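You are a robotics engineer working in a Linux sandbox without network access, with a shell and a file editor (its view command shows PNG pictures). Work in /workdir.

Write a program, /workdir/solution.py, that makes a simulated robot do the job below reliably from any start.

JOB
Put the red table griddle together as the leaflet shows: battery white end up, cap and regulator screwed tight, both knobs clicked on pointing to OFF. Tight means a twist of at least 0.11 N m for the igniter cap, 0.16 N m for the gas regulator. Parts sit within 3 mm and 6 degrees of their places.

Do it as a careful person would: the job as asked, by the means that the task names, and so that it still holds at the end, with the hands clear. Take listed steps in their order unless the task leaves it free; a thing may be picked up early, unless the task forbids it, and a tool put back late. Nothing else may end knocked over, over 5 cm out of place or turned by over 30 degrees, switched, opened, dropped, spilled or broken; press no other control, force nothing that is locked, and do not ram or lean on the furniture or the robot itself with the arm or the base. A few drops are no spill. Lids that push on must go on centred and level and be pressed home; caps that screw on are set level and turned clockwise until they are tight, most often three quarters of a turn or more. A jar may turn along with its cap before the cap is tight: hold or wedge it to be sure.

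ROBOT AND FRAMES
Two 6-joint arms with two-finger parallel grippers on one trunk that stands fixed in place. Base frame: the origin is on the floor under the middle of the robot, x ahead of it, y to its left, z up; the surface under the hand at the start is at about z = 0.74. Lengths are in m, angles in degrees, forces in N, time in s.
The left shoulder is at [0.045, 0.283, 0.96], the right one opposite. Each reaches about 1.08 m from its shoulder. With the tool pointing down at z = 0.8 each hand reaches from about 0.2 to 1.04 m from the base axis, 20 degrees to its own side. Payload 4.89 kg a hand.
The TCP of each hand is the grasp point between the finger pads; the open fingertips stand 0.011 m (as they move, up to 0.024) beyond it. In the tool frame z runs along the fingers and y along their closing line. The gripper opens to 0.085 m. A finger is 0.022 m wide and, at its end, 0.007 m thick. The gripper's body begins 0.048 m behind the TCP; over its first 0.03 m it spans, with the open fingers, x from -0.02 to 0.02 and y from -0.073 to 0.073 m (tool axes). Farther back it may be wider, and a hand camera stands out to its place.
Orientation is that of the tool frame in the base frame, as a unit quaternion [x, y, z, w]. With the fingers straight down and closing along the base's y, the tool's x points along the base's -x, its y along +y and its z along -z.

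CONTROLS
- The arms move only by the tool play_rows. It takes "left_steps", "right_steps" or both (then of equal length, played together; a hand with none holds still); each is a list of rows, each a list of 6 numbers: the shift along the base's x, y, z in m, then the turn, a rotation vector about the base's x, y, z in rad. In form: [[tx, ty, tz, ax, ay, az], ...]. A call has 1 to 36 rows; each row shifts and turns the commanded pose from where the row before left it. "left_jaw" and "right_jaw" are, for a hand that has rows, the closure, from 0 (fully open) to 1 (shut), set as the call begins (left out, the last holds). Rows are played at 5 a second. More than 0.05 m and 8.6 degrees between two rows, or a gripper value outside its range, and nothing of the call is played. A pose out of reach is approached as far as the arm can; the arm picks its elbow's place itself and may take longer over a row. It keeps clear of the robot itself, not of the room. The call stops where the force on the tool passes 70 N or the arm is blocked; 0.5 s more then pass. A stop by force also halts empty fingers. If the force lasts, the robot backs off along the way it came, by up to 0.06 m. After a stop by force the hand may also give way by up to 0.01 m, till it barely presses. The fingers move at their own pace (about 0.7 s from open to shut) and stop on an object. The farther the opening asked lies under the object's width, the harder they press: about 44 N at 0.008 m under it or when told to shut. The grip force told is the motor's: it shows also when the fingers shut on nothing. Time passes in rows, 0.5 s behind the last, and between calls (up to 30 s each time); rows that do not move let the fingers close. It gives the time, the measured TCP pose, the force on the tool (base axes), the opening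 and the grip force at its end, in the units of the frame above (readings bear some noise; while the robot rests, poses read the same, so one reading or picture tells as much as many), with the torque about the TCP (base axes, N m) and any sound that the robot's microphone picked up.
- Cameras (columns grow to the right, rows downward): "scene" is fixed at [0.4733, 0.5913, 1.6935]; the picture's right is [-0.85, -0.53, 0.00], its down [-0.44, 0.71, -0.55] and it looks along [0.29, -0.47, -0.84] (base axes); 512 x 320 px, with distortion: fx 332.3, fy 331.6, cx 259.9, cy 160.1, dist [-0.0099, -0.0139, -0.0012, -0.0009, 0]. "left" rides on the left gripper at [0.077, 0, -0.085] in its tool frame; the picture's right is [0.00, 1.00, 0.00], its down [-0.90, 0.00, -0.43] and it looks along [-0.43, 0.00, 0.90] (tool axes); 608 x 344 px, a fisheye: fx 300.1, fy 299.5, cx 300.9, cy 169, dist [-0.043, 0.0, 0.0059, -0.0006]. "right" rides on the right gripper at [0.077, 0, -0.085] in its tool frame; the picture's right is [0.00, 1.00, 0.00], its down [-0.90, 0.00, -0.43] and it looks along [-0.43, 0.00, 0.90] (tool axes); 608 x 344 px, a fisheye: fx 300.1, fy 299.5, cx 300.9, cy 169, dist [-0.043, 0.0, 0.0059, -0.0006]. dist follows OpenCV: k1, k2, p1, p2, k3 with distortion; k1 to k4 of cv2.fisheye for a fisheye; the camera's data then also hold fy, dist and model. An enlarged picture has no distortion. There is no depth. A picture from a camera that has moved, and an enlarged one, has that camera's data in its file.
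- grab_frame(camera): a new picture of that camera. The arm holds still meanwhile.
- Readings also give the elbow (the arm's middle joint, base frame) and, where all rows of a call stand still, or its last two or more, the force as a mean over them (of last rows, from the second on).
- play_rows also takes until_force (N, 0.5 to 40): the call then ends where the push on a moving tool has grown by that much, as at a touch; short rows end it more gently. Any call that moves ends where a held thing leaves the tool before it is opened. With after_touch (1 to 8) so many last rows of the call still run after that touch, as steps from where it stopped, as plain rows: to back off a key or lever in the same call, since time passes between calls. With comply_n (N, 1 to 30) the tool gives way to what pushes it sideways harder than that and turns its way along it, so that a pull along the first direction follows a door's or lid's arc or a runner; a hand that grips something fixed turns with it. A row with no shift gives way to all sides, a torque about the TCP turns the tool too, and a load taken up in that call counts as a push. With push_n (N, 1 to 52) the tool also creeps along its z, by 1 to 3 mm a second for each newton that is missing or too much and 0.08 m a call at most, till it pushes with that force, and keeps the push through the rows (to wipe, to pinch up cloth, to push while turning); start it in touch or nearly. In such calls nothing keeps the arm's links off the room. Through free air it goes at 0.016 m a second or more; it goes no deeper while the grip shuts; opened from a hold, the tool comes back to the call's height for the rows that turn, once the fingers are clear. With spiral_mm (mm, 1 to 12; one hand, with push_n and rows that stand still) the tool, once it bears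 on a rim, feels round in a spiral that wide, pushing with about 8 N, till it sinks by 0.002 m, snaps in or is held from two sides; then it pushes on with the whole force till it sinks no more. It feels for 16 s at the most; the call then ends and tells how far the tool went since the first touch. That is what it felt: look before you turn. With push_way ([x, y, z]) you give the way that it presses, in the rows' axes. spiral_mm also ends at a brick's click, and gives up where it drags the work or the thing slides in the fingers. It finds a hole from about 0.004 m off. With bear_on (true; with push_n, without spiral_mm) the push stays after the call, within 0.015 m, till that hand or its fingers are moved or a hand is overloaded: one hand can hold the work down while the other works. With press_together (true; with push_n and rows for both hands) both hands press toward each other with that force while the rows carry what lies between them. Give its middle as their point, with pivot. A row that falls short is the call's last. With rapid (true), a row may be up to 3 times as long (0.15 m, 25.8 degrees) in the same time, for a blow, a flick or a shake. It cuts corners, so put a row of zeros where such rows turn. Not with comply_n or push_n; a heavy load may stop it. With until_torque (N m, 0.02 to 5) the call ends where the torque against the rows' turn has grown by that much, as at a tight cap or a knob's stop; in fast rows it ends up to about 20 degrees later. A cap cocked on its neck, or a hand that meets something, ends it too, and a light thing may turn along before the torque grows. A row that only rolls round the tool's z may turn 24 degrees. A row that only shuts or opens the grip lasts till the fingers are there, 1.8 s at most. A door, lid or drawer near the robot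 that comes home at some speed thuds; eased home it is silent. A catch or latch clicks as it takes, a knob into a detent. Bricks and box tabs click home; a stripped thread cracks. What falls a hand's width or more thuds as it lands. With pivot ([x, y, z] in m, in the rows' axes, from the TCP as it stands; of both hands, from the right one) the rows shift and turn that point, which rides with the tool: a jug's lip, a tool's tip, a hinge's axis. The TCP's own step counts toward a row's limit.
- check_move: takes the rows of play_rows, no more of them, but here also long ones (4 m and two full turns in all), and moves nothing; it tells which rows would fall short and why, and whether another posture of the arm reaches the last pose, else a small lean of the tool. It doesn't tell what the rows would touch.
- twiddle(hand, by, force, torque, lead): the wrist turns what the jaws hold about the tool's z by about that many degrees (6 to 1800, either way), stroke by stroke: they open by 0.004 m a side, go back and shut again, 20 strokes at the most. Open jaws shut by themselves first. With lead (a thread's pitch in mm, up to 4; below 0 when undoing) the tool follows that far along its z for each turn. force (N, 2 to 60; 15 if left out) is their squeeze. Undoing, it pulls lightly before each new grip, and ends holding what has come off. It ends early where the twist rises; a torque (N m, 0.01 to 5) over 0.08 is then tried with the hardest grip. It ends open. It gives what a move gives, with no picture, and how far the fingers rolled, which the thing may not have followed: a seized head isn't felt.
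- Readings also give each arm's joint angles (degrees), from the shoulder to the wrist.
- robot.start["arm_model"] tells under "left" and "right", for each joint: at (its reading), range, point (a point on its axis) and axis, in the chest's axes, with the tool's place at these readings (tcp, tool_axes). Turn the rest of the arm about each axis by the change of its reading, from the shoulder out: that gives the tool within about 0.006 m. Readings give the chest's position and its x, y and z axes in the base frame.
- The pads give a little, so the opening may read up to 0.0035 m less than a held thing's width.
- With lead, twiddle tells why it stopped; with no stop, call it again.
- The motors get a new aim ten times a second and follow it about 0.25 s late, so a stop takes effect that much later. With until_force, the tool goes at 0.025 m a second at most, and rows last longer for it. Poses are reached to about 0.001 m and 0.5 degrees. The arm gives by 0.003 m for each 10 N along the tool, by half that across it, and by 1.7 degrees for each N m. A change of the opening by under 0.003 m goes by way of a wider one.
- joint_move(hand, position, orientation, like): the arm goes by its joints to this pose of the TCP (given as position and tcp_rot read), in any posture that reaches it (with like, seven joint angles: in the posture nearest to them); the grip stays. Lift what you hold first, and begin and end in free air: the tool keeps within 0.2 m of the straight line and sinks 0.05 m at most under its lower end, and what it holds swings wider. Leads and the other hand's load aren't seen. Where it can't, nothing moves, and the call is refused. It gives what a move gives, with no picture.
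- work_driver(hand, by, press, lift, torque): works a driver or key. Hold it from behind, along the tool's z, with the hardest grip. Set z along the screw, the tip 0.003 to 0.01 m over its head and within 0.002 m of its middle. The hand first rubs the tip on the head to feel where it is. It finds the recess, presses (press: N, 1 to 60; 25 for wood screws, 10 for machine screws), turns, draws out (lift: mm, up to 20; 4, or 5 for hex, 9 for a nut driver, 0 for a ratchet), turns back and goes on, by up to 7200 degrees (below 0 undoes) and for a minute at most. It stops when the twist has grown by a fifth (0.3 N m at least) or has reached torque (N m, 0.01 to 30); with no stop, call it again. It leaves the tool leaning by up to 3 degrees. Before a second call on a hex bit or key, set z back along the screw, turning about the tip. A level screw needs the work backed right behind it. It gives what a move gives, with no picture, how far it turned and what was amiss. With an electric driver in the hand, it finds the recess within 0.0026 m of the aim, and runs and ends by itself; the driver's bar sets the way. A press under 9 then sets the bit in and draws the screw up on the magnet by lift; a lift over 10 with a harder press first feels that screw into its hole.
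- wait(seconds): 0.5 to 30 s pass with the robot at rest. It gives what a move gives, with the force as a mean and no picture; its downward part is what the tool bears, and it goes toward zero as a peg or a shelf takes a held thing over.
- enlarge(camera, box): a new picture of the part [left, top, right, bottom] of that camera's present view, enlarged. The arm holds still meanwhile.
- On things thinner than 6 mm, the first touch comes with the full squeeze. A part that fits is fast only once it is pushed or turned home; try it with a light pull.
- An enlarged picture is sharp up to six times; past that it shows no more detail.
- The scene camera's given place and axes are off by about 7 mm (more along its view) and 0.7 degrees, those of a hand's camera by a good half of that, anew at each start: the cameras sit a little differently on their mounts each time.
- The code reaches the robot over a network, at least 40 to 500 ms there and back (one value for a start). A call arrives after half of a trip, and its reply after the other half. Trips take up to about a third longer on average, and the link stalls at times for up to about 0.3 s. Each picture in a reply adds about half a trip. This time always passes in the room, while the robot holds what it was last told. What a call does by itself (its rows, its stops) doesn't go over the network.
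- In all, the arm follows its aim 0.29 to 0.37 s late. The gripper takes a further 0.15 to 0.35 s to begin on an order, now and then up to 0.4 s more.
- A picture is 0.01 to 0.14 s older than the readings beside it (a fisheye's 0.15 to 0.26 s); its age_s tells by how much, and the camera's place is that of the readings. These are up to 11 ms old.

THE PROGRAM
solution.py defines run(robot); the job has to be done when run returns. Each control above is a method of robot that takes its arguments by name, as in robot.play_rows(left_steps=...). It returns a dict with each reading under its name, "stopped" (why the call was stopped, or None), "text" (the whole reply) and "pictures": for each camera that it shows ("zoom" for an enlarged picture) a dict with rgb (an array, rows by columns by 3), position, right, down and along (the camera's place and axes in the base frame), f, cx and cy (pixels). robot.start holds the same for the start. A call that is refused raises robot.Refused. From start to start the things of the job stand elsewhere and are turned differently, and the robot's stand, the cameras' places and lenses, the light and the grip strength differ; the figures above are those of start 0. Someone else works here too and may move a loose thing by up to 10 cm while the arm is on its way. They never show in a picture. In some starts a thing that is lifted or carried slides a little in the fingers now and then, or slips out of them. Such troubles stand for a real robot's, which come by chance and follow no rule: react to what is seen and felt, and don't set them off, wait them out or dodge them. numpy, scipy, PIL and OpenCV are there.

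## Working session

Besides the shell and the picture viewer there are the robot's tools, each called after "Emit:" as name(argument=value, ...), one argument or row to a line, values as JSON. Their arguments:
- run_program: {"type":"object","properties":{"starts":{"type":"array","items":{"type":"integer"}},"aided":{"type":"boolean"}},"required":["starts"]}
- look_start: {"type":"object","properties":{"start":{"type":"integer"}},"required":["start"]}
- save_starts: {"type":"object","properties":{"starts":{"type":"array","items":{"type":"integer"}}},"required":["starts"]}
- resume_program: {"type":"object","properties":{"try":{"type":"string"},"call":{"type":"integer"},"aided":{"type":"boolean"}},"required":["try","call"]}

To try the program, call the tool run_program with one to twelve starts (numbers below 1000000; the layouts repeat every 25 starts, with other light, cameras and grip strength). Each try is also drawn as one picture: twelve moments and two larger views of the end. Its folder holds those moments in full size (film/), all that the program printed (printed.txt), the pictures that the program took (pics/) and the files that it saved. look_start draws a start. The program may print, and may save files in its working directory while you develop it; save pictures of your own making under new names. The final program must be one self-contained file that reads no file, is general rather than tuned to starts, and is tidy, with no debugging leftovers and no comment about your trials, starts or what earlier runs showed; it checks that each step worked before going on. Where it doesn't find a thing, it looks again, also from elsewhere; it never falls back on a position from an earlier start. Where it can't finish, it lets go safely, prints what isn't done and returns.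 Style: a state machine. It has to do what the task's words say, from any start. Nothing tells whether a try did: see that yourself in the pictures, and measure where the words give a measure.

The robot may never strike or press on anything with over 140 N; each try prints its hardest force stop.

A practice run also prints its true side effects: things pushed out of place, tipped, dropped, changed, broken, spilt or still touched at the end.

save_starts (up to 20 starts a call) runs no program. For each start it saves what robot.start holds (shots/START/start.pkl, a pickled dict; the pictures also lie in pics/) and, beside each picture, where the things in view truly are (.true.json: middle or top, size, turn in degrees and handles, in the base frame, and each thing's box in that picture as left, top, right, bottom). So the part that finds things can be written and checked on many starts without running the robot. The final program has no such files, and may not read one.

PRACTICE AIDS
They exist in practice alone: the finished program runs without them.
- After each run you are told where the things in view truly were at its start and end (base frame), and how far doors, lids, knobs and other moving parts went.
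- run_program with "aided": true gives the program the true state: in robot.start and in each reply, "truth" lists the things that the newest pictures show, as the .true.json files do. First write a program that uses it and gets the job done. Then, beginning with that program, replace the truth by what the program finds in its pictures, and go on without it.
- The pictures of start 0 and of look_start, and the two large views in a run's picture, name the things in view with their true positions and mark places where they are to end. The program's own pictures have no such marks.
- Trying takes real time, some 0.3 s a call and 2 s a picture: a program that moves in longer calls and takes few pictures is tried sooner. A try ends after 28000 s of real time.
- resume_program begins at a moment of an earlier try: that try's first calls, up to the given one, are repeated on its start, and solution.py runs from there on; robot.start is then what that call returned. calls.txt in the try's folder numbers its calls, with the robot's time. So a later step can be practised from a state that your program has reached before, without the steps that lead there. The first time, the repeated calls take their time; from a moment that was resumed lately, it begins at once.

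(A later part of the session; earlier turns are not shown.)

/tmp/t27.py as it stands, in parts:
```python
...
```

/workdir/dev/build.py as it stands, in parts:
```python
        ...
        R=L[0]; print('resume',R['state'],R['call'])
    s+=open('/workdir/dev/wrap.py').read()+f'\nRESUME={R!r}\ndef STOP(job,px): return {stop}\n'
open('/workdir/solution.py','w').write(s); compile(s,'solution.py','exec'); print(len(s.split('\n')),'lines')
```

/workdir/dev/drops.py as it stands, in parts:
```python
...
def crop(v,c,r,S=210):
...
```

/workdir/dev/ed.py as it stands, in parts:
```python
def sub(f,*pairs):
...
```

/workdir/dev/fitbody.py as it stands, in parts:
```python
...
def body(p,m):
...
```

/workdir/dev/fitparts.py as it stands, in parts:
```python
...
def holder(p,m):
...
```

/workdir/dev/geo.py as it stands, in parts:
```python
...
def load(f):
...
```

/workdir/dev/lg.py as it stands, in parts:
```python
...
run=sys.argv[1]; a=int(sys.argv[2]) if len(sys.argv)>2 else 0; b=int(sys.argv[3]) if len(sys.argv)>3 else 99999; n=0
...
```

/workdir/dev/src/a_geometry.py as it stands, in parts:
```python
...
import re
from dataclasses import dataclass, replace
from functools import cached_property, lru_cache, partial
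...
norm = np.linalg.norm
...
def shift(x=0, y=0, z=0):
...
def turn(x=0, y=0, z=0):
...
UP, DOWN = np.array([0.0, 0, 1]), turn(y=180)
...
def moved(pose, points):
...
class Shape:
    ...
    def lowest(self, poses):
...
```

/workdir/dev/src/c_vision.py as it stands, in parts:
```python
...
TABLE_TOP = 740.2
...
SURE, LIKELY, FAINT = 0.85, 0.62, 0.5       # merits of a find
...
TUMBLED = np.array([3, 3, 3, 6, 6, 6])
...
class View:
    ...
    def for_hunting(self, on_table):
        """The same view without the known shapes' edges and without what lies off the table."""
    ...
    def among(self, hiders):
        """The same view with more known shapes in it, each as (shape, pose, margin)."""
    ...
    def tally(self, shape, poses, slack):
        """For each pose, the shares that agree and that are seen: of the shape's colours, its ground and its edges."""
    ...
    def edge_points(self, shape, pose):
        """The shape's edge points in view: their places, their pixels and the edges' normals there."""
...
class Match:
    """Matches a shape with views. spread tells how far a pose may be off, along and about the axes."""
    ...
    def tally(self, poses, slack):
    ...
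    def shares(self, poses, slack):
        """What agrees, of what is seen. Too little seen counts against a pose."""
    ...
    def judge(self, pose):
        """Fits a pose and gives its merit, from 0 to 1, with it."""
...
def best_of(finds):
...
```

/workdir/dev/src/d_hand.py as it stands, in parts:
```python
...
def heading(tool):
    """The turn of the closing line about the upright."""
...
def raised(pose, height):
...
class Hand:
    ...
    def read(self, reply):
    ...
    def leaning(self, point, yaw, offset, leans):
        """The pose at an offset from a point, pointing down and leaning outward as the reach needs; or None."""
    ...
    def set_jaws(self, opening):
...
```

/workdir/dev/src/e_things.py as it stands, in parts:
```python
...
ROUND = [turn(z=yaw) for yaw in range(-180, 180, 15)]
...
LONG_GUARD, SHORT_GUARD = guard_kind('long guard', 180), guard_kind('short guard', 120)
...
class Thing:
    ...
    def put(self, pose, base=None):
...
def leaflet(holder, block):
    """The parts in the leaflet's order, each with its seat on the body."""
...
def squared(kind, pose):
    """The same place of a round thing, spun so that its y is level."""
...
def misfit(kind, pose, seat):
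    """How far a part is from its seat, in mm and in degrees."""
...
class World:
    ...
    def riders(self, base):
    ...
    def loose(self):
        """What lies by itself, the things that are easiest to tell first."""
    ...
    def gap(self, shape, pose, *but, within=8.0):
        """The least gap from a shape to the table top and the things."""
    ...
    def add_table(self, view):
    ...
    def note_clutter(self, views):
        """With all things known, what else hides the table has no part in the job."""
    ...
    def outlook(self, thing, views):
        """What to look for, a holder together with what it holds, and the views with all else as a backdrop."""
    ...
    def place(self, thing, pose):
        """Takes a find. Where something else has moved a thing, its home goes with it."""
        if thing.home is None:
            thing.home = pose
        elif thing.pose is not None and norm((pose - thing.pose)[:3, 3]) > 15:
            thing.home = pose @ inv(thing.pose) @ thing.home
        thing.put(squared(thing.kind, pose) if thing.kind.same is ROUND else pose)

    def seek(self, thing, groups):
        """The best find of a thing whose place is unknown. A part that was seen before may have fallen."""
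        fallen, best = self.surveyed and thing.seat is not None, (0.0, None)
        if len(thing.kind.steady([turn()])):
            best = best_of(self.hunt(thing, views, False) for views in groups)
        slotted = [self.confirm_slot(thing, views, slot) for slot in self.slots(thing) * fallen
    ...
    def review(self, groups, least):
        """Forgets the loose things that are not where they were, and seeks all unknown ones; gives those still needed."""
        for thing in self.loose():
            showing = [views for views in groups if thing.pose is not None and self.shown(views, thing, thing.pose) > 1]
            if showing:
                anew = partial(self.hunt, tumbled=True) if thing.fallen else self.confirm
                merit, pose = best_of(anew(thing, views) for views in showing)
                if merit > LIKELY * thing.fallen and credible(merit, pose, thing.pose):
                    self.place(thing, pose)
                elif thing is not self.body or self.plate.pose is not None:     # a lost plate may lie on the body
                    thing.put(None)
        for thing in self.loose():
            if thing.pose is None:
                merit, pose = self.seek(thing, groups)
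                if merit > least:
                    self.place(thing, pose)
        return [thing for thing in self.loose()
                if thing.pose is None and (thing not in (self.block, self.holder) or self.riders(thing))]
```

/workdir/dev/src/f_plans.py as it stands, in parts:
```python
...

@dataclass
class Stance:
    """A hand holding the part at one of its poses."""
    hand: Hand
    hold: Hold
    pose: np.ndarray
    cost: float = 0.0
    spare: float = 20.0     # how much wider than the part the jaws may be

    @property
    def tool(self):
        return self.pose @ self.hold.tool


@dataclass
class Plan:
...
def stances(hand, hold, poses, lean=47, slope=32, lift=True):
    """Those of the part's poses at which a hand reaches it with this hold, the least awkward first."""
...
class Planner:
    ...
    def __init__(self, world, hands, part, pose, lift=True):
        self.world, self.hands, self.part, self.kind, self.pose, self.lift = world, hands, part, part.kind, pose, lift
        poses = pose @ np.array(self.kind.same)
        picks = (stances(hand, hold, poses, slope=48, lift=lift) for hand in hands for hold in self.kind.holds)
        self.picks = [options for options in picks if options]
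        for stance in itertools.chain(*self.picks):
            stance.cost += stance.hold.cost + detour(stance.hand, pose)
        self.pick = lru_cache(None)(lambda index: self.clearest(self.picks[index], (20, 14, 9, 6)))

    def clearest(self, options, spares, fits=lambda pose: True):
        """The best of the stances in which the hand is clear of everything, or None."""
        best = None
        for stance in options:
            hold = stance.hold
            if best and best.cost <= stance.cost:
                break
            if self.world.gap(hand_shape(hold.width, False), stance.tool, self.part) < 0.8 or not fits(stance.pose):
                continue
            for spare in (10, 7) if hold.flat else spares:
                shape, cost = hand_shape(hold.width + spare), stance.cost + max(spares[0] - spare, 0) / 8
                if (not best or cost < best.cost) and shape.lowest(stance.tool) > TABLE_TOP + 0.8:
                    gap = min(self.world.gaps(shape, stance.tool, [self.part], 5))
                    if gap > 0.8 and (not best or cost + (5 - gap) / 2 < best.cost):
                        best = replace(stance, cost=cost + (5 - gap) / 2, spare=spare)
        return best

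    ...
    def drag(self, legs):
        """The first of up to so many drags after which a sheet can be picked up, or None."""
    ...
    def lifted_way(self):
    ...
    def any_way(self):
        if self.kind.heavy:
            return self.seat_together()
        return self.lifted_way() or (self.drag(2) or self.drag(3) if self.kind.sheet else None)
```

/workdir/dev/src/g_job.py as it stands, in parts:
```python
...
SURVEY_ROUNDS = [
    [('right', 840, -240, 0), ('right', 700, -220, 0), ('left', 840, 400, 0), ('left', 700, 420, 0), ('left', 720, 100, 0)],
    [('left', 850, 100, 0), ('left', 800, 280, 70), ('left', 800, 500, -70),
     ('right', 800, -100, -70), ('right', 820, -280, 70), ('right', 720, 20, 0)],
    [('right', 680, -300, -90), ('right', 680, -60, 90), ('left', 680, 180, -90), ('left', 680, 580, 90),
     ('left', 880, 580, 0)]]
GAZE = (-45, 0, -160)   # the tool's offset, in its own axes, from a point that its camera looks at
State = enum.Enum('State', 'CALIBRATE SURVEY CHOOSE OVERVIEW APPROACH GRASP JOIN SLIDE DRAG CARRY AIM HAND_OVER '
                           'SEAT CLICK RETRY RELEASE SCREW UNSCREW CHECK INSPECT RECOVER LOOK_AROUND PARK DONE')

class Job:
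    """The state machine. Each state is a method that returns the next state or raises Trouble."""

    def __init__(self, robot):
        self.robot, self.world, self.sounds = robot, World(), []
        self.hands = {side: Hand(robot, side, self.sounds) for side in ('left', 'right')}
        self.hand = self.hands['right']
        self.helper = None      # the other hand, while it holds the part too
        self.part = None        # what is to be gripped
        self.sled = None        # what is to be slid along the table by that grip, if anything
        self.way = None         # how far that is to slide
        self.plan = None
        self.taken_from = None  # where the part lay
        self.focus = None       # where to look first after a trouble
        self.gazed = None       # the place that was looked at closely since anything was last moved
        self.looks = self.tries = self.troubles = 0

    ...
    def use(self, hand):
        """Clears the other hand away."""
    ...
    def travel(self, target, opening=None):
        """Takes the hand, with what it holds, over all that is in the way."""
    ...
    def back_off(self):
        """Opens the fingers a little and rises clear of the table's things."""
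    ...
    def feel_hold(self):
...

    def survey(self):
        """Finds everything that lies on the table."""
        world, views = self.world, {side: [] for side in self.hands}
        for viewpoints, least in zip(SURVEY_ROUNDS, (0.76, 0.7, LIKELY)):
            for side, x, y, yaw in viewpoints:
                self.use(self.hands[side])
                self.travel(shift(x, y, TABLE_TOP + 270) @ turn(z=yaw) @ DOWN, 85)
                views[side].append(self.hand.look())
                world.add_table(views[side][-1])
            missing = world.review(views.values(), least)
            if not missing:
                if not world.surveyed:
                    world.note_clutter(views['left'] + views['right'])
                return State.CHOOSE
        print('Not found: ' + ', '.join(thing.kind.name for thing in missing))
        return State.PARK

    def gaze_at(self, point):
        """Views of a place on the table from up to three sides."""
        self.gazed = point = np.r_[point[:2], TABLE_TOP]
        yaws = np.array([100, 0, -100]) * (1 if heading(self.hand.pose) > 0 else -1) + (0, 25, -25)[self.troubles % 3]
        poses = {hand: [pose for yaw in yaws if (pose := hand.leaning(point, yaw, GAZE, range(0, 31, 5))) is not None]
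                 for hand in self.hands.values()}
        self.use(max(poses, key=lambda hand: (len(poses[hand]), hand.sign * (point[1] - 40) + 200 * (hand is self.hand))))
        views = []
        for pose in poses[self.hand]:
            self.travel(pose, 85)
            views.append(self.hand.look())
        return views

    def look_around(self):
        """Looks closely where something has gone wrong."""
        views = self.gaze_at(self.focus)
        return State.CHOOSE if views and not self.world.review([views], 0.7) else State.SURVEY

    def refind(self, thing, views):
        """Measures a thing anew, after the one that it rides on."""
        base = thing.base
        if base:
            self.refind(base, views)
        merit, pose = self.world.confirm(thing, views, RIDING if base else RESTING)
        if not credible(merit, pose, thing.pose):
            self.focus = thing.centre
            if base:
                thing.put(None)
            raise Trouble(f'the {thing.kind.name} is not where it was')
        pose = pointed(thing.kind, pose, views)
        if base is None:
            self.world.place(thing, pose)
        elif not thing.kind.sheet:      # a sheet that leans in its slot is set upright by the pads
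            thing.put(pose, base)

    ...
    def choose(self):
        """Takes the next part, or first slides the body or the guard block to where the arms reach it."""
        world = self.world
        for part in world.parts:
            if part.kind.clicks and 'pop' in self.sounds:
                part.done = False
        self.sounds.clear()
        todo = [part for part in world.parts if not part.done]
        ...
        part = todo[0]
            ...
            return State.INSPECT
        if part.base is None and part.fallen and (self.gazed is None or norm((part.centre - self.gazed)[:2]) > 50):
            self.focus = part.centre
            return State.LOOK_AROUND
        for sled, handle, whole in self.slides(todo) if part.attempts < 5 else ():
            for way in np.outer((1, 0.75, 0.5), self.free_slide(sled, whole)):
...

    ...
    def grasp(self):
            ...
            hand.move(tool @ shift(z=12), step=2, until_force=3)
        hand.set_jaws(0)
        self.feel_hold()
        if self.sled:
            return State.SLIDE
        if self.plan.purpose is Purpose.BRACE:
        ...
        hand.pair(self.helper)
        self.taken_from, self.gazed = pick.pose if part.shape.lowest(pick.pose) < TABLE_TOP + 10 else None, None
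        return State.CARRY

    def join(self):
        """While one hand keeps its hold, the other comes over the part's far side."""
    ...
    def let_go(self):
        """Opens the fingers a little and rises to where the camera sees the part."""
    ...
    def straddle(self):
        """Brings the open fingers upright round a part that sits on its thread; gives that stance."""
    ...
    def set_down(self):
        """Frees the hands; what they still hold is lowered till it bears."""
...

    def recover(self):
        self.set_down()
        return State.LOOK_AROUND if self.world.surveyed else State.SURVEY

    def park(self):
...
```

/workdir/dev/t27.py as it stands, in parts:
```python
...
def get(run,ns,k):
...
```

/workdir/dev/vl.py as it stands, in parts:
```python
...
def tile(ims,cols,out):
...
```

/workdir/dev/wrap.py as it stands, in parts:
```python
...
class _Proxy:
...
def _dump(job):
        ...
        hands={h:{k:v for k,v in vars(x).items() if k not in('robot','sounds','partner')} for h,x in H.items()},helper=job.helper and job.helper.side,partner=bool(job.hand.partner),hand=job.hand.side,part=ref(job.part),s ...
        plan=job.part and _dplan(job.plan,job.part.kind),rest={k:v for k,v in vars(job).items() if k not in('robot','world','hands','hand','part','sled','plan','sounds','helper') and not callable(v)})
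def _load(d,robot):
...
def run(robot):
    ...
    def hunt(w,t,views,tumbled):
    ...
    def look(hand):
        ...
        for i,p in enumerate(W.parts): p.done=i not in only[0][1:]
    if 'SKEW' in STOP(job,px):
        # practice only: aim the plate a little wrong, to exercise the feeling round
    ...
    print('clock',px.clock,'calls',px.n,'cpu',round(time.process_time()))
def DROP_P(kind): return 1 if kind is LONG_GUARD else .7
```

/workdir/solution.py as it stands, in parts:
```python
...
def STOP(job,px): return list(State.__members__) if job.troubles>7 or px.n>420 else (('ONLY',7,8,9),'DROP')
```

```bash
cd /workdir/dev; export OMP_NUM_THREADS=1; cp -r src src_v6; python - <<'E'
from ed import sub
sub('a',("from dataclasses import dataclass, replace","from dataclasses import dataclass, field, replace"))
sub('e',("""        thing.put(squared(thing.kind, pose) if thing.kind.same is ROUND else pose)
""","""        thing.put(squared(thing.kind, pose) if thing.kind.same is ROUND else pose)
        for stored in leaflet(self.holder, self.block):
            if stored.kind is thing.kind and stored.pose is not None:
                apart, askew = misfit(thing.kind, pose, stored.pose)
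                if apart < 6 and askew < 10:
                    thing.put(stored.pose, stored.base)
"""),
('''        """Takes a find. Where something else has moved a thing, its home goes with it."""''',
 '''        """Takes a find. The home of a thing goes where something else moves it; a part may be back in its holder."""'''),
('''        """Forgets the loose things that are not where they were, and seeks all unknown ones; gives those still needed."""
''','''        """Forgets the loose things that are not where they were and seeks the unknown ones.

        Gives those that are still needed, each with its best find.
        """
        missing = {}
'''),
("""                    self.place(thing, pose)
        return [thing for thing in self.loose()
                if thing.pose is None and (thing not in (self.block, self.holder) or self.riders(thing))]""",
"""                    self.place(thing, pose)
                elif thing not in (self.block, self.holder) or self.riders(thing):
                    missing[thing] = merit, pose
        return missing"""))
sub('f',("""        picks = (stances(hand, hold, poses, slope=48, lift=lift) for hand in hands for hold in self.kind.holds)
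""","""        holds = () if self.kind.sheet and self.tucked_under() else self.kind.holds
        picks = (stances(hand, hold, poses, slope=48, lift=lift) for hand in hands for hold in holds)
"""),
("""    def clearest(self""","""    def tucked_under(self):
        gaps = [self.world.gap(self.part.shape, raised(self.pose, height), self.part) for height in (0, 15, 30, 45)]
        return min(gaps) < min(gaps[0], 0) - 2.5

    def clearest(self"""),
("""        return self.lifted_way() or (self.drag(2) or self.drag(3) if self.kind.sheet else None)""",
"""        lying_sheet = self.kind.sheet and abs(self.pose[2, 0]) > 0.5
        return self.lifted_way() or (self.drag(2) or self.drag(3) if lying_sheet else None)"""))
sub('g',("""class Job:
""",'''@dataclass
class Search:
    """What has been looked at since anything was last moved."""
    leads: list = field(default_factory=list)   # places where a missing thing may be, each after its merit
    gazed: list = field(default_factory=list)   # places that were seen closely
    views: dict = field(default_factory=dict)   # each hand's views from high up
    rounds: int = 0
    least: float = 0.7                          # the merit that a find needs in a close look

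    def covers(self, point):
        return any(norm((point - place)[:2]) < 50 for place in self.gazed)


class Job:
'''),
("""        self.gazed = None       # the place that was looked at closely since anything was last moved
""","""        self.search = Search()
"""),
(("    def survey(self):","    def refind("),'''    def survey(self):
        """Looks over the whole table, from other places in each round."""
        search = self.search
        for side, x, y, yaw in SURVEY_ROUNDS[search.rounds]:
            self.use(self.hands[side])
            self.travel(shift(x, y, TABLE_TOP + 270) @ turn(z=yaw) @ DOWN, 85)
            search.views.setdefault(side, []).append(self.hand.look())
            self.world.add_table(search.views[side][-1])
        search.rounds += 1
        return self.take_stock(search.views.values(), 0.83 - 0.07 * search.rounds)

    def gaze_at(self, point):
        """Views of a place on the table from up to three sides."""
        point, twist = np.r_[point[:2], TABLE_TOP], (0, 25, -25)[(self.troubles + len(self.search.gazed)) % 3]
        yaws = np.array([100, 0, -100]) * (1 if heading(self.hand.pose) > 0 else -1) + twist
        poses = {hand: [pose for yaw in yaws if (pose := hand.leaning(point, yaw, GAZE, range(0, 31, 5))) is not None]
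                 for hand in self.hands.values()}
        self.use(max(poses, key=lambda hand: (len(poses[hand]), hand.sign * (point[1] - 40) + 200 * (hand is self.hand))))
        self.search.gazed.append(point)
        views = []
        for pose in poses[self.hand]:
            self.travel(pose, 85)
            views.append(self.hand.look())
        return views

    def look_around(self):
        """Looks closely where something has gone wrong, or where a missing thing may be."""
        views = self.gaze_at(self.focus)
        return self.take_stock([views] if views else [], self.search.least)

    def take_stock(self, groups, least):
        """Takes what the views show. While a thing is missing, close looks at leads take turns with surveys."""
        world, search = self.world, self.search
        missing = world.review(groups, least)
        if not missing:
            if not world.surveyed:
                world.note_clutter(search.views['left'] + search.views['right'])
            return State.CHOOSE
        search.leads += [(merit, moved(pose, thing.shape.centre))
                         for thing, (merit, pose) in missing.items() if merit > 0.4]
        leads = [lead for lead in search.leads if not search.covers(lead[1])]
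        if not leads or len(search.gazed) > 2 + 2 * search.rounds:
            if search.rounds < len(SURVEY_ROUNDS):
                return State.SURVEY
            if search.least == FAINT or not search.leads:
                print('Not found: ' + ', '.join(thing.kind.name for thing in missing))
                return State.PARK
            search.least, leads = FAINT, search.leads
        self.focus = best_of(leads)[1]
        return State.LOOK_AROUND

'''),
("""        if part.base is None and part.fallen and (self.gazed is None or norm((part.centre - self.gazed)[:2]) > 50):""",
"""        if part.base is None and part.fallen and not self.search.covers(part.centre):"""),
("""        hand.set_jaws(0)
        self.feel_hold()
        if self.sled:""","""        hand.set_jaws(0)
        self.feel_hold()
        self.search = Search()
        if self.sled:"""),
("""        self.taken_from, self.gazed = pick.pose if part.shape.lowest(pick.pose) < TABLE_TOP + 10 else None, None
""","""        self.taken_from = pick.pose if part.shape.lowest(pick.pose) < TABLE_TOP + 10 else None
"""),
("""        self.focus = part.centre
        self.back_off()
        return State.LOOK_AROUND""","""        self.focus, self.search = part.centre, Search([(FAINT, tool[:3, 3])])
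        self.back_off()
        return State.LOOK_AROUND"""),
("""    def recover(self):
        self.set_down()
""","""    def recover(self):
        self.search = Search([(FAINT, self.plan.pick.tool[:3, 3])] if self.plan else [])
        self.set_down()
"""))
E
cat ed.py; python - <<'E'
s=open('/workdir/dev/wrap.py').read()
s=s.replace("'plan','sounds','helper') and","'plan','sounds','helper','search') and")
s=s.replace("""    if 'SKEW' in STOP""","""    if 'NOSCREW' in STOP(job,px):
        def screw():
            h=job.straddle().hand; h.screw(200,torque=job.part.kind.twist,lead=job.part.kind.lead); job.let_go(); job.part.done=True; return State.CHOOSE
        job.screw=screw
    if 'SKEW' in STOP""")
s=s.replace("return 1 if kind is LONG_GUARD else .7","return .8")
open('/workdir/dev/wrap.py','w').write(s)
E
grep -n "gazed" src/*.py; python build.py dev "list(State.__members__) if job.troubles>13 or px.n>520 else (('ONLY',0,1,2,3,4,5,10),'DROP','NOSCREW')"; python t26.py 0 12 9 16| cut -c1-150; python t12.py 0 | cut -c1-130
```

```text
def sub(f,*pairs):
    f='/workdir/dev/src/'+{'a':'a_geometry','b':'b_shapes','c':'c_vision','d':'d_hand','e':'e_things','f':'f_plans','g':'g_job'}[f]+'.py' if len(f)==1 else f
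    s=open(f).read()
    for a,b in pairs:
        if isinstance(a,tuple):
            assert s.count(a[0])==1,(f,a,s.count(a[0])); i=s.index(a[0]); j=s.index(a[1],i) if a[1] else len(s); s=s[:i]+b+s[j:]
        else:
            assert s.count(a)==1,(f,a,s.count(a)); s=s.replace(a,b)
    open(f,'w').write(s)
src/g_job.py:22:    gazed: list = field(default_factory=list)   # places that were seen closely
src/g_job.py:28:        return any(norm((point - place)[:2]) < 50 for place in self.gazed)
src/g_job.py:133:        point, twist = np.r_[point[:2], TABLE_TOP], (0, 25, -25)[(self.troubles + len(self.search.gazed)) % 3]
src/g_job.py:138:        self.search.gazed.append(point)
src/g_job.py:161:        if not leads or len(search.gazed) > 2 + 2 * search.rounds:
2416 lines
12 0 [899. 289. 741.] [-1. -0. -0.] DRAG [l w0+20.0 c0.9 lean15 hd-0] -> [l w0+20.0 c6.1 lean15 [999. 279. 742.] 7s
12 1 [999. 279. 742.] [-1.  0.  0.] PASS [l w52+10 c6.4 lean0 hd-20] -> [l w52+20.0 c0.0 lean45 [724.   4. 922.] 0s
9 0 [839. 260. 742.] [-1. -0. -0.] DRAG [l w0+20.0 c1.5 lean0 hd-90] -> [l w0+20.0 c4.9 lean0 h[899. 253. 742.] 6s
9 1 [899. 253. 742.] [-1.  0.  0.] PASS [l w52+7 c8.2 lean0 hd-7] -> [l w52+20.0 c0.0 lean45 hd[687.   4. 922.] 0s
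16 0 [955. 264. 752.] [-0.91 -0.01 -0.42] None 16s
   room ('cooking plate', array([ 0., 25.,  0.]))
== start 0 [851.97  76.1  740.4    0.     0.01   3.12]
 slide body [-49.  -3.   0.] SLIDE [l w3+20 c1.2 lean0 hd-87] -> [l w3+9 c1.2 lean0 hd-87] 0.0s
  burner tube SEAT [r w18+20 c0.6 lean0 hd-2] -> [r w18+9 c0.2 lean0 hd3] 0.6s
  burner tube SEAT [r w18+20 c5.6 lean10 hd-0] -> [r w18+9 c2.1 lean10 hd3] 1.1s
  battery SEAT [r w14+20 c0.1 lean0 hd11] -> [r w14+9 c0.9 lean0 hd18] 0.1s
  igniter cap SEAT [r w28+20 c0.3 lean0 hd-3] -> [r w28+9 c0.1 lean0 hd18] 0.1s
  gas regulator SEAT [r w36+20 c0.0 lean0 hd15] -> [r w36+9 c0.1 lean0 hd18] 0.0s
  knob SEAT [r w36+20 c0.0 lean0 hd13] -> [r w36+9 c0.2 lean0 hd18] 0.1s
  knob SEAT [r w36+20 c0.1 lean0 hd20] -> [r w36+9 c0.5 lean0 hd33] 0.1s
 slide guard block [-20.   1.   0.] SLIDE [l w3+20 c1.3 lean0 hd-94] -> [l w3+9 c1.3 lean0 hd-94] 0.0s
  long guard SEAT [l w3+20 c1.3 lean0 hd-94] -> [l w3+9 c1.8 lean0 hd-87] 0.0s
  short guard SEAT [l w3+20 c1.6 lean0 hd-94] -> [l w3+9 c0.9 lean0 hd3] 0.0s
  short guard SEAT [l w3+20 c1.3 lean0 hd-94] -> [l w3+9 c0.9 lean0 hd3] 0.0s
  drip cup SEAT [r w3+20 c1.6 lean15 hd-4] -> [r w3+9 c1.5 lean15 hd3] 0.0s
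  cooking plate BRACE [r w3.6+20 c4.6 lean32 hd-3] -> [r w3.6+9 c3.5 lean32 hd3] then SEAT [l w3.6+20 c0.2 lean0 hd-3] -> [l w3.6+
```

```bash
cd /workdir/dev; python - <<'E'
from ed import sub
sub('g',("""            search.least, leads = FAINT, search.leads
""","""            search.least, leads = FAINT, search.leads
            self.troubles += 6
"""))
E
python build.py dev "list(State.__members__) if job.troubles>13 or px.n>450 else (('ONLY',0,1,2,3,4,5,10),'DROP','NOSCREW')"
```

```text
2417 lines
```

Emit:
run_program(
  starts=[81,83,84,86],
  aided=true,
)

```text
start 81: the program ran to its end; ended at 998 s after 361 calls; force stops 0; side effects: none; picture: runs/031_start81/film.png
truly, at the start (base frame, m): table griddle body middle [0.882, 0.077, 0.781], turned -89.0 degrees; burner tube middle [0.784, -0.111, 0.749], turned -94.0 degrees; burner tube middle [0.703, -0.165, 0.749], turned -91.0 degrees; igniter battery middle [0.919, -0.153, 0.771], turned -71.0 degrees; short wind guard middle [0.946, 0.4, 0.772], turned -86.0 degrees; short wind guard middle [0.986, 0.403, 0.772], turned -86.0 degrees; long wind guard middle [1.026, 0.406, 0.772], turned -86.0 degrees; drip cup middle [0.921, -0.227, 0.76], turned -92.0 degrees; small cooking plate middle [0.749, 0.431, 0.759], turned -88.0 degrees; control knob middle [0.65, -0.25, 0.75], turned -91.0 degrees; control knob middle [0.709, -0.356, 0.75], turned -122.0 degrees; igniter cap middle [0.823, -0.182, 0.75], turned -111.0 degrees; gas regulator middle [0.843, -0.34, 0.765], turned -117.0 degrees
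truly, at the end (base frame, m): table griddle body middle [0.808, 0.075, 0.781], turned -90.0 degrees; burner tube middle [0.822, 0.015, 0.783], turned -90.0 degrees; burner tube middle [0.821, 0.135, 0.783], turned -90.0 degrees; igniter battery middle [0.687, 0.184, 0.781], turned -70.0 degrees; short wind guard middle [0.946, 0.4, 0.772], turned -86.0 degrees; short wind guard middle [0.986, 0.403, 0.772], turned -86.0 degrees; long wind guard middle [1.026, 0.406, 0.772], turned -86.0 degrees; drip cup middle [0.938, -0.026, 0.786], turned 90.0 degrees; small cooking plate middle [0.749, 0.431, 0.759], turned -88.0 degrees; control knob middle [0.687, 0.117, 0.798], turned -90.0 degrees; control knob middle [0.709, -0.356, 0.75], turned -122.0 degrees; igniter cap middle [0.687, 0.184, 0.802], turned 53.0 degrees; gas regulator middle [0.688, -0.036, 0.82], turned 41.0 degrees; orange napkin middle [0.725, -0.641, 0.746]; folded grey t-shirt middle [0.443, 0.774, 0.771], turned 1.0 degrees; folded grey t-shirt middle [0.439, 0.783, 0.75], turned -1.0 degrees
DROPPED burner tube 38
# 38 CARRY: the burner tube is not in the fingers as it should be
DROPPED burner tube 97
# 97 CARRY: the burner tube is not in the fingers as it should be
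DROPPED battery 149
# 149 CARRY: the battery is not in the fingers as it should be
DROPPED igniter cap 198
# 198 CARRY: the igniter cap is not in the fingers as it should be
DROPPED knob 257
# 257 CARRY: the knob is not in the fingers as it should be
DROPPED drip cup 314
# 314 CARRY: the drip cup is not in the fingers as it should be
The griddle is put together.
clock 997.9 calls 361 cpu 313

start 83: the program ran to its end; ended at 721 s after 209 calls; force stops 0; side effects: none; picture: runs/031_start83/film.png
truly, at the start (base frame, m): table griddle body middle [0.791, 0.079, 0.781], turned -96.0 degrees; burner tube middle [0.756, -0.119, 0.749], turned -92.0 degrees; burner tube middle [0.775, -0.177, 0.749], turned -84.0 degrees; igniter battery middle [0.92, -0.18, 0.771], turned -89.0 degrees; short wind guard middle [0.927, 0.394, 0.772], turned -82.0 degrees; short wind guard middle [0.966, 0.399, 0.772], turned -82.0 degrees; long wind guard middle [1.006, 0.404, 0.772], turned -82.0 degrees; drip cup middle [0.983, -0.261, 0.76], turned -102.0 degrees; small cooking plate middle [0.722, 0.449, 0.759], turned -96.0 degrees; control knob middle [0.649, -0.255, 0.75], turned -40.0 degrees; control knob middle [0.761, -0.344, 0.75], turned -143.0 degrees; igniter cap middle [0.775, -0.276, 0.75], turned -70.0 degrees; gas regulator middle [0.867, -0.307, 0.765], turned -89.0 degrees; battery holder middle [0.92, -0.18, 0.75], turned -89.0 degrees; orange napkin middle [0.725, -0.641, 0.746]
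truly, at the end (base frame, m): table griddle body middle [0.791, 0.079, 0.781], turned -96.0 degrees; burner tube middle [0.809, 0.138, 0.783], turned -97.0 degrees; burner tube middle [0.796, 0.019, 0.783], turned -96.0 degrees; igniter battery middle [0.784, -0.051, 0.763], turned -96.0 degrees; short wind guard middle [0.927, 0.394, 0.772], turned -82.0 degrees; short wind guard middle [0.966, 0.399, 0.772], turned -82.0 degrees; long wind guard middle [1.006, 0.404, 0.772], turned -82.0 degrees; drip cup middle [0.983, -0.261, 0.76], turned -102.0 degrees; small cooking plate middle [0.722, 0.449, 0.759], turned -96.0 degrees; control knob middle [0.649, -0.255, 0.75], turned -40.0 degrees; control knob middle [0.761, -0.344, 0.75], turned -143.0 degrees; igniter cap middle [0.775, -0.276, 0.75], turned -70.0 degrees; gas regulator middle [0.867, -0.307, 0.765], turned -89.0 degrees; guard block middle [0.966, 0.399, 0.75], turned -82.0 degrees; orange napkin middle [0.725, -0.641, 0.746]
DROPPED burner tube 45
# 45 CARRY: the burner tube is not in the fingers as it should be
DROPPED battery 78
# 78 CARRY: the battery is not in the fingers as it should be
# 95 GRASP: the battery is not in the fingers as it should be
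# 159 GRASP: the battery is not in the fingers as it should be
STOP at LOOK_AROUND 209
Not done: battery, igniter cap, gas regulator, knob, drip cup
clock 721.4 calls 209 cpu 595

start 84: the program ran to its end; ended at 831 s after 359 calls; force stops 0; side effects: none; picture: runs/031_start84/film.png
truly, at the start (base frame, m): table griddle body middle [0.8, 0.104, 0.781], turned -92.0 degrees; burner tube middle [0.788, -0.109, 0.749], turned -88.0 degrees; burner tube middle [0.799, -0.16, 0.749], turned -87.0 degrees; igniter battery middle [0.935, -0.112, 0.771], turned -100.0 degrees; short wind guard middle [0.882, 0.432, 0.772], turned -81.0 degrees; short wind guard middle [0.922, 0.438, 0.772], turned -81.0 degrees; long wind guard middle [0.961, 0.445, 0.772], turned -81.0 degrees; drip cup middle [0.937, -0.237, 0.76], turned -105.0 degrees; small cooking plate middle [0.727, 0.443, 0.759], turned -93.0 degrees; control knob middle [0.663, -0.201, 0.75], turned -60.0 degrees; control knob middle [0.662, -0.267, 0.75], turned -148.0 degrees; igniter cap middle [0.836, -0.285, 0.75], turned -89.0 degrees; gas regulator middle [0.87, -0.355, 0.765], turned -118.0 degrees
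truly, at the end (base frame, m): table griddle body middle [0.768, 0.136, 0.781], turned -94.0 degrees; burner tube middle [0.776, 0.076, 0.783], turned -94.0 degrees; burner tube middle [0.784, 0.194, 0.783], turned -94.0 degrees; short wind guard middle [0.882, 0.432, 0.772], turned -81.0 degrees; short wind guard middle [0.922, 0.438, 0.772], turned -81.0 degrees; long wind guard middle [0.961, 0.445, 0.772], turned -81.0 degrees; drip cup middle [0.891, 0.025, 0.786], turned -94.0 degrees; small cooking plate middle [0.727, 0.443, 0.759], turned -93.0 degrees; control knob middle [0.663, -0.201, 0.75], turned -60.0 degrees; control knob middle [0.651, 0.187, 0.798], turned -94.0 degrees; igniter cap middle [0.655, 0.254, 0.802], turned 74.0 degrees; gas regulator middle [0.64, 0.034, 0.82], turned 44.0 degrees; folded grey t-shirt middle [0.443, 0.774, 0.771], turned 1.0 degrees; orange napkin middle [0.725, -0.641, 0.746]; folded grey t-shirt middle [0.439, 0.783, 0.75], turned -1.0 degrees
DROPPED burner tube 66
# 66 CARRY: the burner tube is not in the fingers as it should be
DROPPED battery 107
# 107 CARRY: the battery is not in the fingers as it should be
# 200 AIM: the battery has slid too far in the fingers
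DROPPED igniter cap 270
# 270 CARRY: the igniter cap is not in the fingers as it should be
The griddle is put together.
clock 830.6 calls 359 cpu 202

start 86: the program ran to its end; ended at 844 s after 351 calls; force stops 0; side effects: none; picture: runs/031_start86/film.png
truly, at the start (base frame, m): table griddle body middle [0.812, 0.082, 0.781], turned -91.0 degrees; burner tube middle [0.712, -0.123, 0.749], turned -95.0 degrees; burner tube middle [0.755, -0.181, 0.749], turned -88.0 degrees; igniter battery middle [0.915, -0.128, 0.771], turned -85.0 degrees; short wind guard middle [0.926, 0.385, 0.772], turned -95.0 degrees; short wind guard middle [0.966, 0.381, 0.772], turned -95.0 degrees; long wind guard middle [1.005, 0.377, 0.772], turned -95.0 degrees; drip cup middle [0.995, -0.27, 0.76], turned -54.0 degrees; small cooking plate middle [0.728, 0.454, 0.759], turned -85.0 degrees; control knob middle [0.734, -0.248, 0.75], turned -45.0 degrees; control knob middle [0.888, -0.302, 0.75], turned -91.0 degrees; igniter cap middle [0.792, -0.27, 0.75], turned -105.0 degrees; gas regulator middle [0.818, -0.331, 0.765], turned -89.0 degrees
truly, at the end (base frame, m): table griddle body middle [0.812, 0.083, 0.781], turned -91.0 degrees; burner tube middle [0.825, 0.143, 0.783], turned -91.0 degrees; burner tube middle [0.823, 0.022, 0.783], turned -91.0 degrees; short wind guard middle [0.926, 0.385, 0.772], turned -95.0 degrees; short wind guard middle [0.966, 0.381, 0.772], turned -95.0 degrees; long wind guard middle [1.005, 0.377, 0.772], turned -95.0 degrees; drip cup middle [0.94, -0.021, 0.786], turned -91.0 degrees; small cooking plate middle [0.728, 0.454, 0.759], turned -85.0 degrees; control knob middle [0.734, -0.248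, 0.75], turned -45.0 degrees; control knob middle [0.692, 0.128, 0.798], turned -91.0 degrees; igniter cap middle [0.693, 0.195, 0.802], turned 47.0 degrees; gas regulator middle [0.69, -0.025, 0.82], turned 149.0 degrees; folded grey t-shirt middle [0.443, 0.774, 0.771], turned 1.0 degrees; orange napkin middle [0.725, -0.641, 0.746]; folded grey t-shirt middle [0.439, 0.783, 0.75], turned -1.0 degrees
DROPPED burner tube 33
# 33 CARRY: the burner tube is not in the fingers as it should be
DROPPED burner tube 76
# 76 CARRY: the burner tube is not in the fingers as it should be
DROPPED battery 111
# 111 CARRY: the battery is not in the fingers as it should be
DROPPED igniter cap 149
# 149 CARRY: the igniter cap is not in the fingers as it should be
DROPPED gas regulator 194
# 194 CARRY: the gas regulator is not in the fingers as it should be
DROPPED knob 236
# 236 CARRY: the knob is not in the fingers as it should be
# 304 GRASP: the drip cup is not between the fingers
DROPPED drip cup 323
# 323 CARRY: the drip cup is not in the fingers as it should be
The griddle is put together.
clock 844.4 calls 351 cpu 220
```

```bash
cd /workdir/dev; cat > lb.py <<'E'
"""brief log"""
import subprocess,sys,re
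last=None
for l in subprocess.run(['python','lg.py']+sys.argv[1:],capture_output=True,text=True).stdout.split('\n'):
    if re.search(r'plan|TROUBLE|CRASH|huntT|^(DRAG|SLIDE|SURVEY|LOOK|INSPECT|RETRY|HAND|UNSCREW|DROPPED)|heard|jaw0 |spiral',l):
        l=re.sub(r' c[\d.]+ ',' ',l); l=re.sub(r' [\d.]+s$','',l); l=re.sub(r'\.([ \]])',r'\1',l)
        k=re.sub(r'[-\d.]+','',l)
        if 'plan' in l and k==last: continue
        last=k; print(l[:140])
E
python lb.py 031_start83 78 165; echo; python lb.py 031_start84 107 262; python vl.py 031_start83 82 84 86 -raw -s 0.55
```

```text
 #78 r n=2 jaw0 p=[819.3 -18.7 890.8] w=0.0 g=24.2
DROPPED battery [859 -79 891]
!!! TROUBLE the battery is not in the fingers as it should be
LOOK_AROUND #80 battery
 huntT battery m=0.70 at [798 -45 761] up [0.96 -0.28 -0.01]
 huntT battery m=0.70 at [799 -44 763] up [-1 0 -0]
 huntT battery m=0.71 at [798 -45 761] up [-0.81 0.58 -0.02]
 plan STAGE [l w50+20 lean45 hd78 at[802 -28 785]] -> [l w50+9 lean45 hd-15 at[662 -139 764]]
 #95 l n=1 jaw0 p=[801.1 -27.8 784.6] w=0.0 g=22.5
!!! TROUBLE the battery is not in the fingers as it should be
LOOK_AROUND #97 battery
 huntT battery m=0.59 at [804 -50 764] up [-1 0 0]
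 huntT battery m=0.63 at [804 -52 763] up [0.62 0.78 -0.1]
 huntT battery m=0.61 at [804 -53 764] up [0.67 0.74 -0.07]
 huntT battery m=0.59 at [804 -50 764] up [-1 0 0]
SURVEY #103 battery
 huntT battery m=0.53 at [1010 -267 752] up [-0.96 -0.13 0.24]
 huntT battery m=0.57 at [633 -11 811] up [0.3 0.04 0.95]
 huntT battery m=0.58 at [995 -252 764] up [0.67 0.12 0.73]
 huntT battery m=0.51 at [633 -10 811] up [-0.28 0.02 0.96]
 huntT battery m=0.59 at [996 -251 764] up [0.15 -0.67 0.72]
 huntT battery m=0.55 at [632 -13 811] up [0.4 0 0.91]
LOOK_AROUND #115 battery
 huntT battery m=0.44 at [993 -256 766] up [0 0 1]
 huntT battery m=0.41 at [978 -268 766] up [0 0 1]
 huntT battery m=0.43 at [993 -255 766] up [0 0 1]
SURVEY #122 battery
 huntT battery m=0.54 at [806 -47 759] up [-0.88 -0.46 0.11]
 huntT battery m=0.59 at [805 -52 763] up [-1 0 0]
 huntT battery m=0.55 at [805 -49 761] up [-0.85 0.52 0.1]
 huntT battery m=0.61 at [805 -52 763] up [-1 0 0]
 huntT battery m=0.53 at [805 -47 762] up [-0.99 -0.13 -0.02]
 huntT battery m=0.52 at [1046 144 747] up [-1 0 0]
SURVEY #136 battery
 huntT battery m=0.48 at [998 -266 761] up [-0.72 0.01 0.69]
 huntT battery m=0.49 at [805 -52 765] up [0.12 0.97 -0.2]
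 huntT battery m=0.45 at [994 -263 766] up [0.71 -0.09 0.7]
 huntT battery m=0.52 at [803 -51 769] up [-1 0.03 -0.08]
 huntT battery m=0.46 at [999 -266 760] up [-0.74 0.07 0.67]
 huntT battery m=0.52 at [804 -49 770] up [-0.37 -0.93 -0]
LOOK_AROUND #147 battery
 huntT battery m=0.54 at [804 -51 764] up [-0.83 0.56 -0.04]
 huntT battery m=0.60 at [804 -51 764] up [-0.87 0.49 -0.03]
 huntT battery m=0.58 at [804 -51 764] up [-0.99 -0.16 -0.01]
 plan STAGE [l w50+20 lean32 hd-93 at[806 -33 783]] -> [l w50+9 lean32 hd-15 at[622 -185 765]]
 #159 l n=1 jaw0 p=[808.2 -31 784] F=[2 3 4] w=0.0 g=19.5
!!! TROUBLE the battery is not in the fingers as it should be
LOOK_AROUND #161 battery

 #107 r n=2 jaw0 p=[869.8 -36.3 891.5] w=0.1 g=30.7
DROPPED battery [920 -98 889]
!!! TROUBLE the battery is not in the fingers as it should be
LOOK_AROUND #109 battery
 huntT battery m=0.81 at [931 -53 753] up [0.83 0.53 -0.2]
 huntT battery m=0.83 at [931 -53 755] up [-0.33 0.92 -0.23]
LOOK_AROUND #115 battery
 huntT battery m=0.85 at [934 -54 747] up [-1 0 -0]
 plan none
 plan SLIDE [l w3+20 lean0 hd-92 at[715 106 816]] -> [l w3+9 lean0 hd-92 at[715 131 816]]
 #128 l n=1 jaw0 p=[713.9 106.6 816.4] w=2.5 g=33.3
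SLIDE #128 body slide body
LOOK_AROUND #133 battery
 huntT battery m=0.89 at [932 -52 747] up [-1 0 -0]
 plan none
 plan SLIDE [l w3+20 lean0 hd-93 at[712 125 817]] -> [l w3+9 lean0 hd-93 at[729 143 817]]
 #145 l n=1 jaw0 p=[712.4 125.9 817.6] w=3.1 g=33.8
SLIDE #145 body slide body
LOOK_AROUND #150 battery
 huntT battery m=0.95 at [932 -53 747] up [-1 0 0]
 plan none
 plan SLIDE [l w3+20 lean0 hd-94 at[723 138 818]] -> [l w3+9 lean0 hd-94 at[748 138 818]]
 #162 l n=1 jaw0 p=[723.4 138.3 818.6] F=[2 -0 -0] w=2.8 g=33.8
SLIDE #162 body slide body
LOOK_AROUND #167 battery
 huntT battery m=0.87 at [932 -52 748] up [-0.73 0.69 0.01]
 plan none
 plan SLIDE [l w3+20 lean0 hd-94 at[729 138 818]] -> [l w3+9 lean0 hd-94 at[754 138 818]]
 #180 l n=1 jaw0 p=[729.8 138.9 817.7] w=2.7 g=33.4
SLIDE #180 body slide body
LOOK_AROUND #185 battery
 huntT battery m=0.87 at [932 -52 747] up [-1 0 -0]
 plan STAGE [r w14+6 lean32 hd25 at[920 -58 768]] -> [r w14+9 lean32 hd15 at[642 -133 768]]
 #198 r n=1 jaw0 p=[917.5 -60.1 770] w=13.9 g=37.8
!!! TROUBLE the battery has slid too far in the fingers
LOOK_AROUND #204 battery
 huntT battery m=0.93 at [669 -70 750] up [-0.83 -0.56 0.04]
 plan STAGE [r w14+20 lean2 hd16 at[684 -66 769]] -> [r w14+9 lean0 hd15 at[670 -126 766]]
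 #216 r n=1 jaw0 p=[680.9 -65.4 771.7] w=13.3 g=37.3
LOOK_AROUND #224 battery
 huntT battery m=0.95 at [655 -130 750] up [0.56 0.82 0.04]
 plan SEAT [r w14+20 lean43 hd15 at[685 -122 767]] -> [r w14+9 lean45 hd-4 at[684 250 826]]
 #236 r n=1 jaw0 p=[684 -121.6 768.8] w=13.8 g=38.2
 #243 r n=4 {push_n: 8 spiral_mm: 3} p=[677.9 252.9 816.7] w=13.8 g=38.1 [the right tool went since the first touch: [-0.0045 0.0008 -0.0215
 plan SLIDE [l w3+20 lean0 hd-94 at[739 137 817]] -> [l w3+9 lean0 hd-94 at[692 141 817]]
 #254 l n=1 jaw0 p=[736.1 137 817.5] w=2.7 g=34.2
SLIDE #254 body slide body
 plan SEAT [r w28+20 lean0 hd22 at[835 -286 768]] -> [r w28+9 lean0 hd11 at[654 253 820]]
```

View /workdir/pics/v.png

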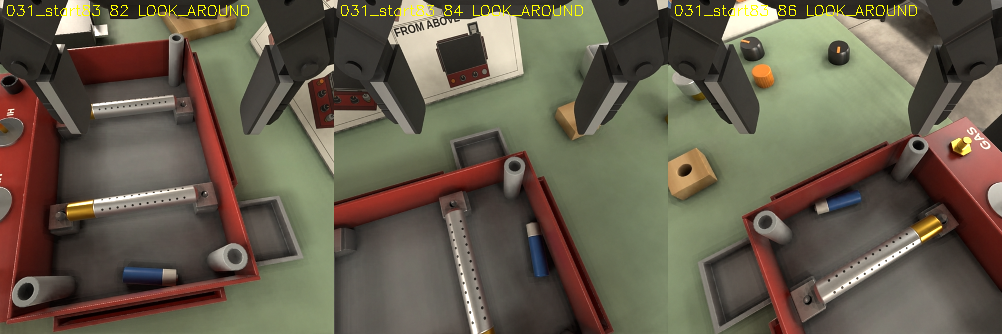

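```bash
cd /workdir/dev; export OMP_NUM_THREADS=1; python lg.py 031_start83 86 96 | cut -c1-170; cat > t30.py <<'E'
from t27 import *
ims=[]
for ns in ([82,84,86],[99,101,103]):
    l=load('031_start83',ns[-1])[0]; print([x for x in l['truth'] if 'battery' in str(x)[:60]][:1])
    W,p,views=get('031_start83',ns,2); p.put(None); m,T=W.hunt(p,views,True)
    shape,vs=W.outlook(p,views); M0=Match(shape,vs,TUMBLED); vs=[v.for_hunting(W.on_table) for v in vs]; M=Match(shape,vs,TUMBLED)
    print(m,moved(T,shape.centre).round(),M.judge(T)[0].round(2),M.shares(T[None],0).round(2),M.tally(T[None],0)[1].round(2),M0.judge(T)[0],M0.shares(T[None],0).round(2))
    for v in views:
        im,A=crop(v,moved(T,shape.centre),55,250); Mi=cv2.invertAffineTransform(A)
        for u in v.among([(W.body.shape,W.body.pose,1)]).edge_points(p.shape,T)[1][::3]: cv2.circle(im,tuple(((Mi@np.r_[u,1])*16).astype(int)),12,(255,0,255),-1,cv2.LINE_AA,4)
        ims.append(im)
for n in (93,):
    v=load('031_start83',n)[1]; ims.append(cv2.resize(np.uint8(v.rgb[::-1,::-1,::-1]),(250,250),interpolation=cv2.INTER_AREA))
tile(ims,4,'/workdir/pics/v.png')
E
ls ../runs/031_start83/look09*; python t30.py
```

```text
 #86 look r
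 confirm body m=0.83 d=[0.2 0.5 0 -0.1 0 -0.1] at [804. 80. 740.] 0.7s
 confirm battery holder m=0.95 d=[0.2 1.2 0 0 0. -0.8] at [920. -179. 740.] 0.2s
 huntT battery m=0.70 at [798. -45. 761.] up [0.96 -0.28 -0.01] 5.9s
 huntT battery m=0.70 at [799. -44. 763.] up [-1. 0 -0.] 4.6s
 huntT battery m=0.71 at [798. -45. 761.] up [-0.81 0.58 -0.02] 4.8s
CHOOSE #86 battery
APPROACH #86 battery
 #87 r n=18 p=[540.5 -561.4 1042.3] w=85.0
 #88 l n=17 jaw60 p=[802. -27.1 846.6] w=60.6
 #89 look l
 confirm battery m=0.67 d=[0. 1.4 0.3 1.7 0 -0.] at [774. -41. 761.] 0.1s
 plan STAGE [l w50+20 c12.4 lean45 hd78 at[802. -28. 785.]] -> [l w50+9 c2.8 lean45 hd-15 at[662. -139. 764.]] 3.1s
APPROACH #89 battery
 plan STAGE [l w50+20 c11.9 lean45 hd80 at[802. -29. 785.]] -> [l w50+9 c2.8 lean45 hd-15 at[662. -139. 764.]] 3.0s
GRASP #89 battery
 #90 l n=1 jaw70 p=[803.1 -28.6 846.6] w=70.3
 #91 l n=13 {uf6} p=[801.4 -29.3 784.4] w=70.3
 #92 look l
 confirm battery m=0.76 d=[0. -0.4 -0.2 -7.8 0 0.2] at [774. -41. 761.] 0.1s
 #93 l n=1 p=[802.4 -26.8 784.8] w=70.3
 #94 l n=1 p=[801. -28.4 783.7] w=70.3
 #95 l n=1 jaw0 p=[801.1 -27.8 784.6] w=0.0 g=22.5
!!! TROUBLE the battery is not in the fingers as it should be
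RECOVER #95 battery
 #96 l n=1 jaw10 p=[801.1 -27.8 784.6] w=10.0
../runs/031_start83/look092.pkl
../runs/031_start83/look099.pkl
[{'name': 'igniter battery', 'centre': [0.797, -0.047, 0.763], 'size': [0.014, 0.014, 0.05], 'yaw': -108.0, 'tilt': 90, 'foot_top_z': [0.753, 0.772]}]
0.6990384666809564 [798. -45. 760.] 0.69 [[0.79 0.78 0.47]] [[3.   2.91 3.  ]] 0.7001378564365237 [[0.8  0.78 0.48]]
[{'name': 'igniter battery', 'centre': [0.804, -0.052, 0.763], 'size': [0.014, 0.014, 0.05], 'yaw': -99.0, 'tilt': 90, 'foot_top_z': [0.753, 0.772]}]
0.611568107744372 [804. -53. 765.] 0.62 [[0.51 0.87 0.46]] [[2.62 2.04 2.55]] 0.8082605000575563 [[0.84 0.87 0.57]]Traceback (most recent call last):
  File "/workdir/dev/t30.py", line 13, in <module>
    v=load('031_start83',n)[1]; ims.append(cv2.resize(np.uint8(v.rgb[::-1,::-1,::-1]),(250,250),interpolation=cv2.INTER_AREA))
      ~~~~^^^^^^^^^^^^^^^^^
  File "/workdir/dev/vl.py", line 12, in load
    l=pickle.load(open(f'/workdir/runs/{run}/look{n:03d}.pkl','rb')); pic=dict(l['pic']); pic['rgb']=cv2.imdecode(pic['rgb'],1)
                  ~~~~^^^^^^^^^^^^^^^^^^^^^^^^^^^^^^^^^^^^^^^^^^^^^
FileNotFoundError: [Errno 2] No such file or directory: '/workdir/runs/031_start83/look093.pkl'
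```

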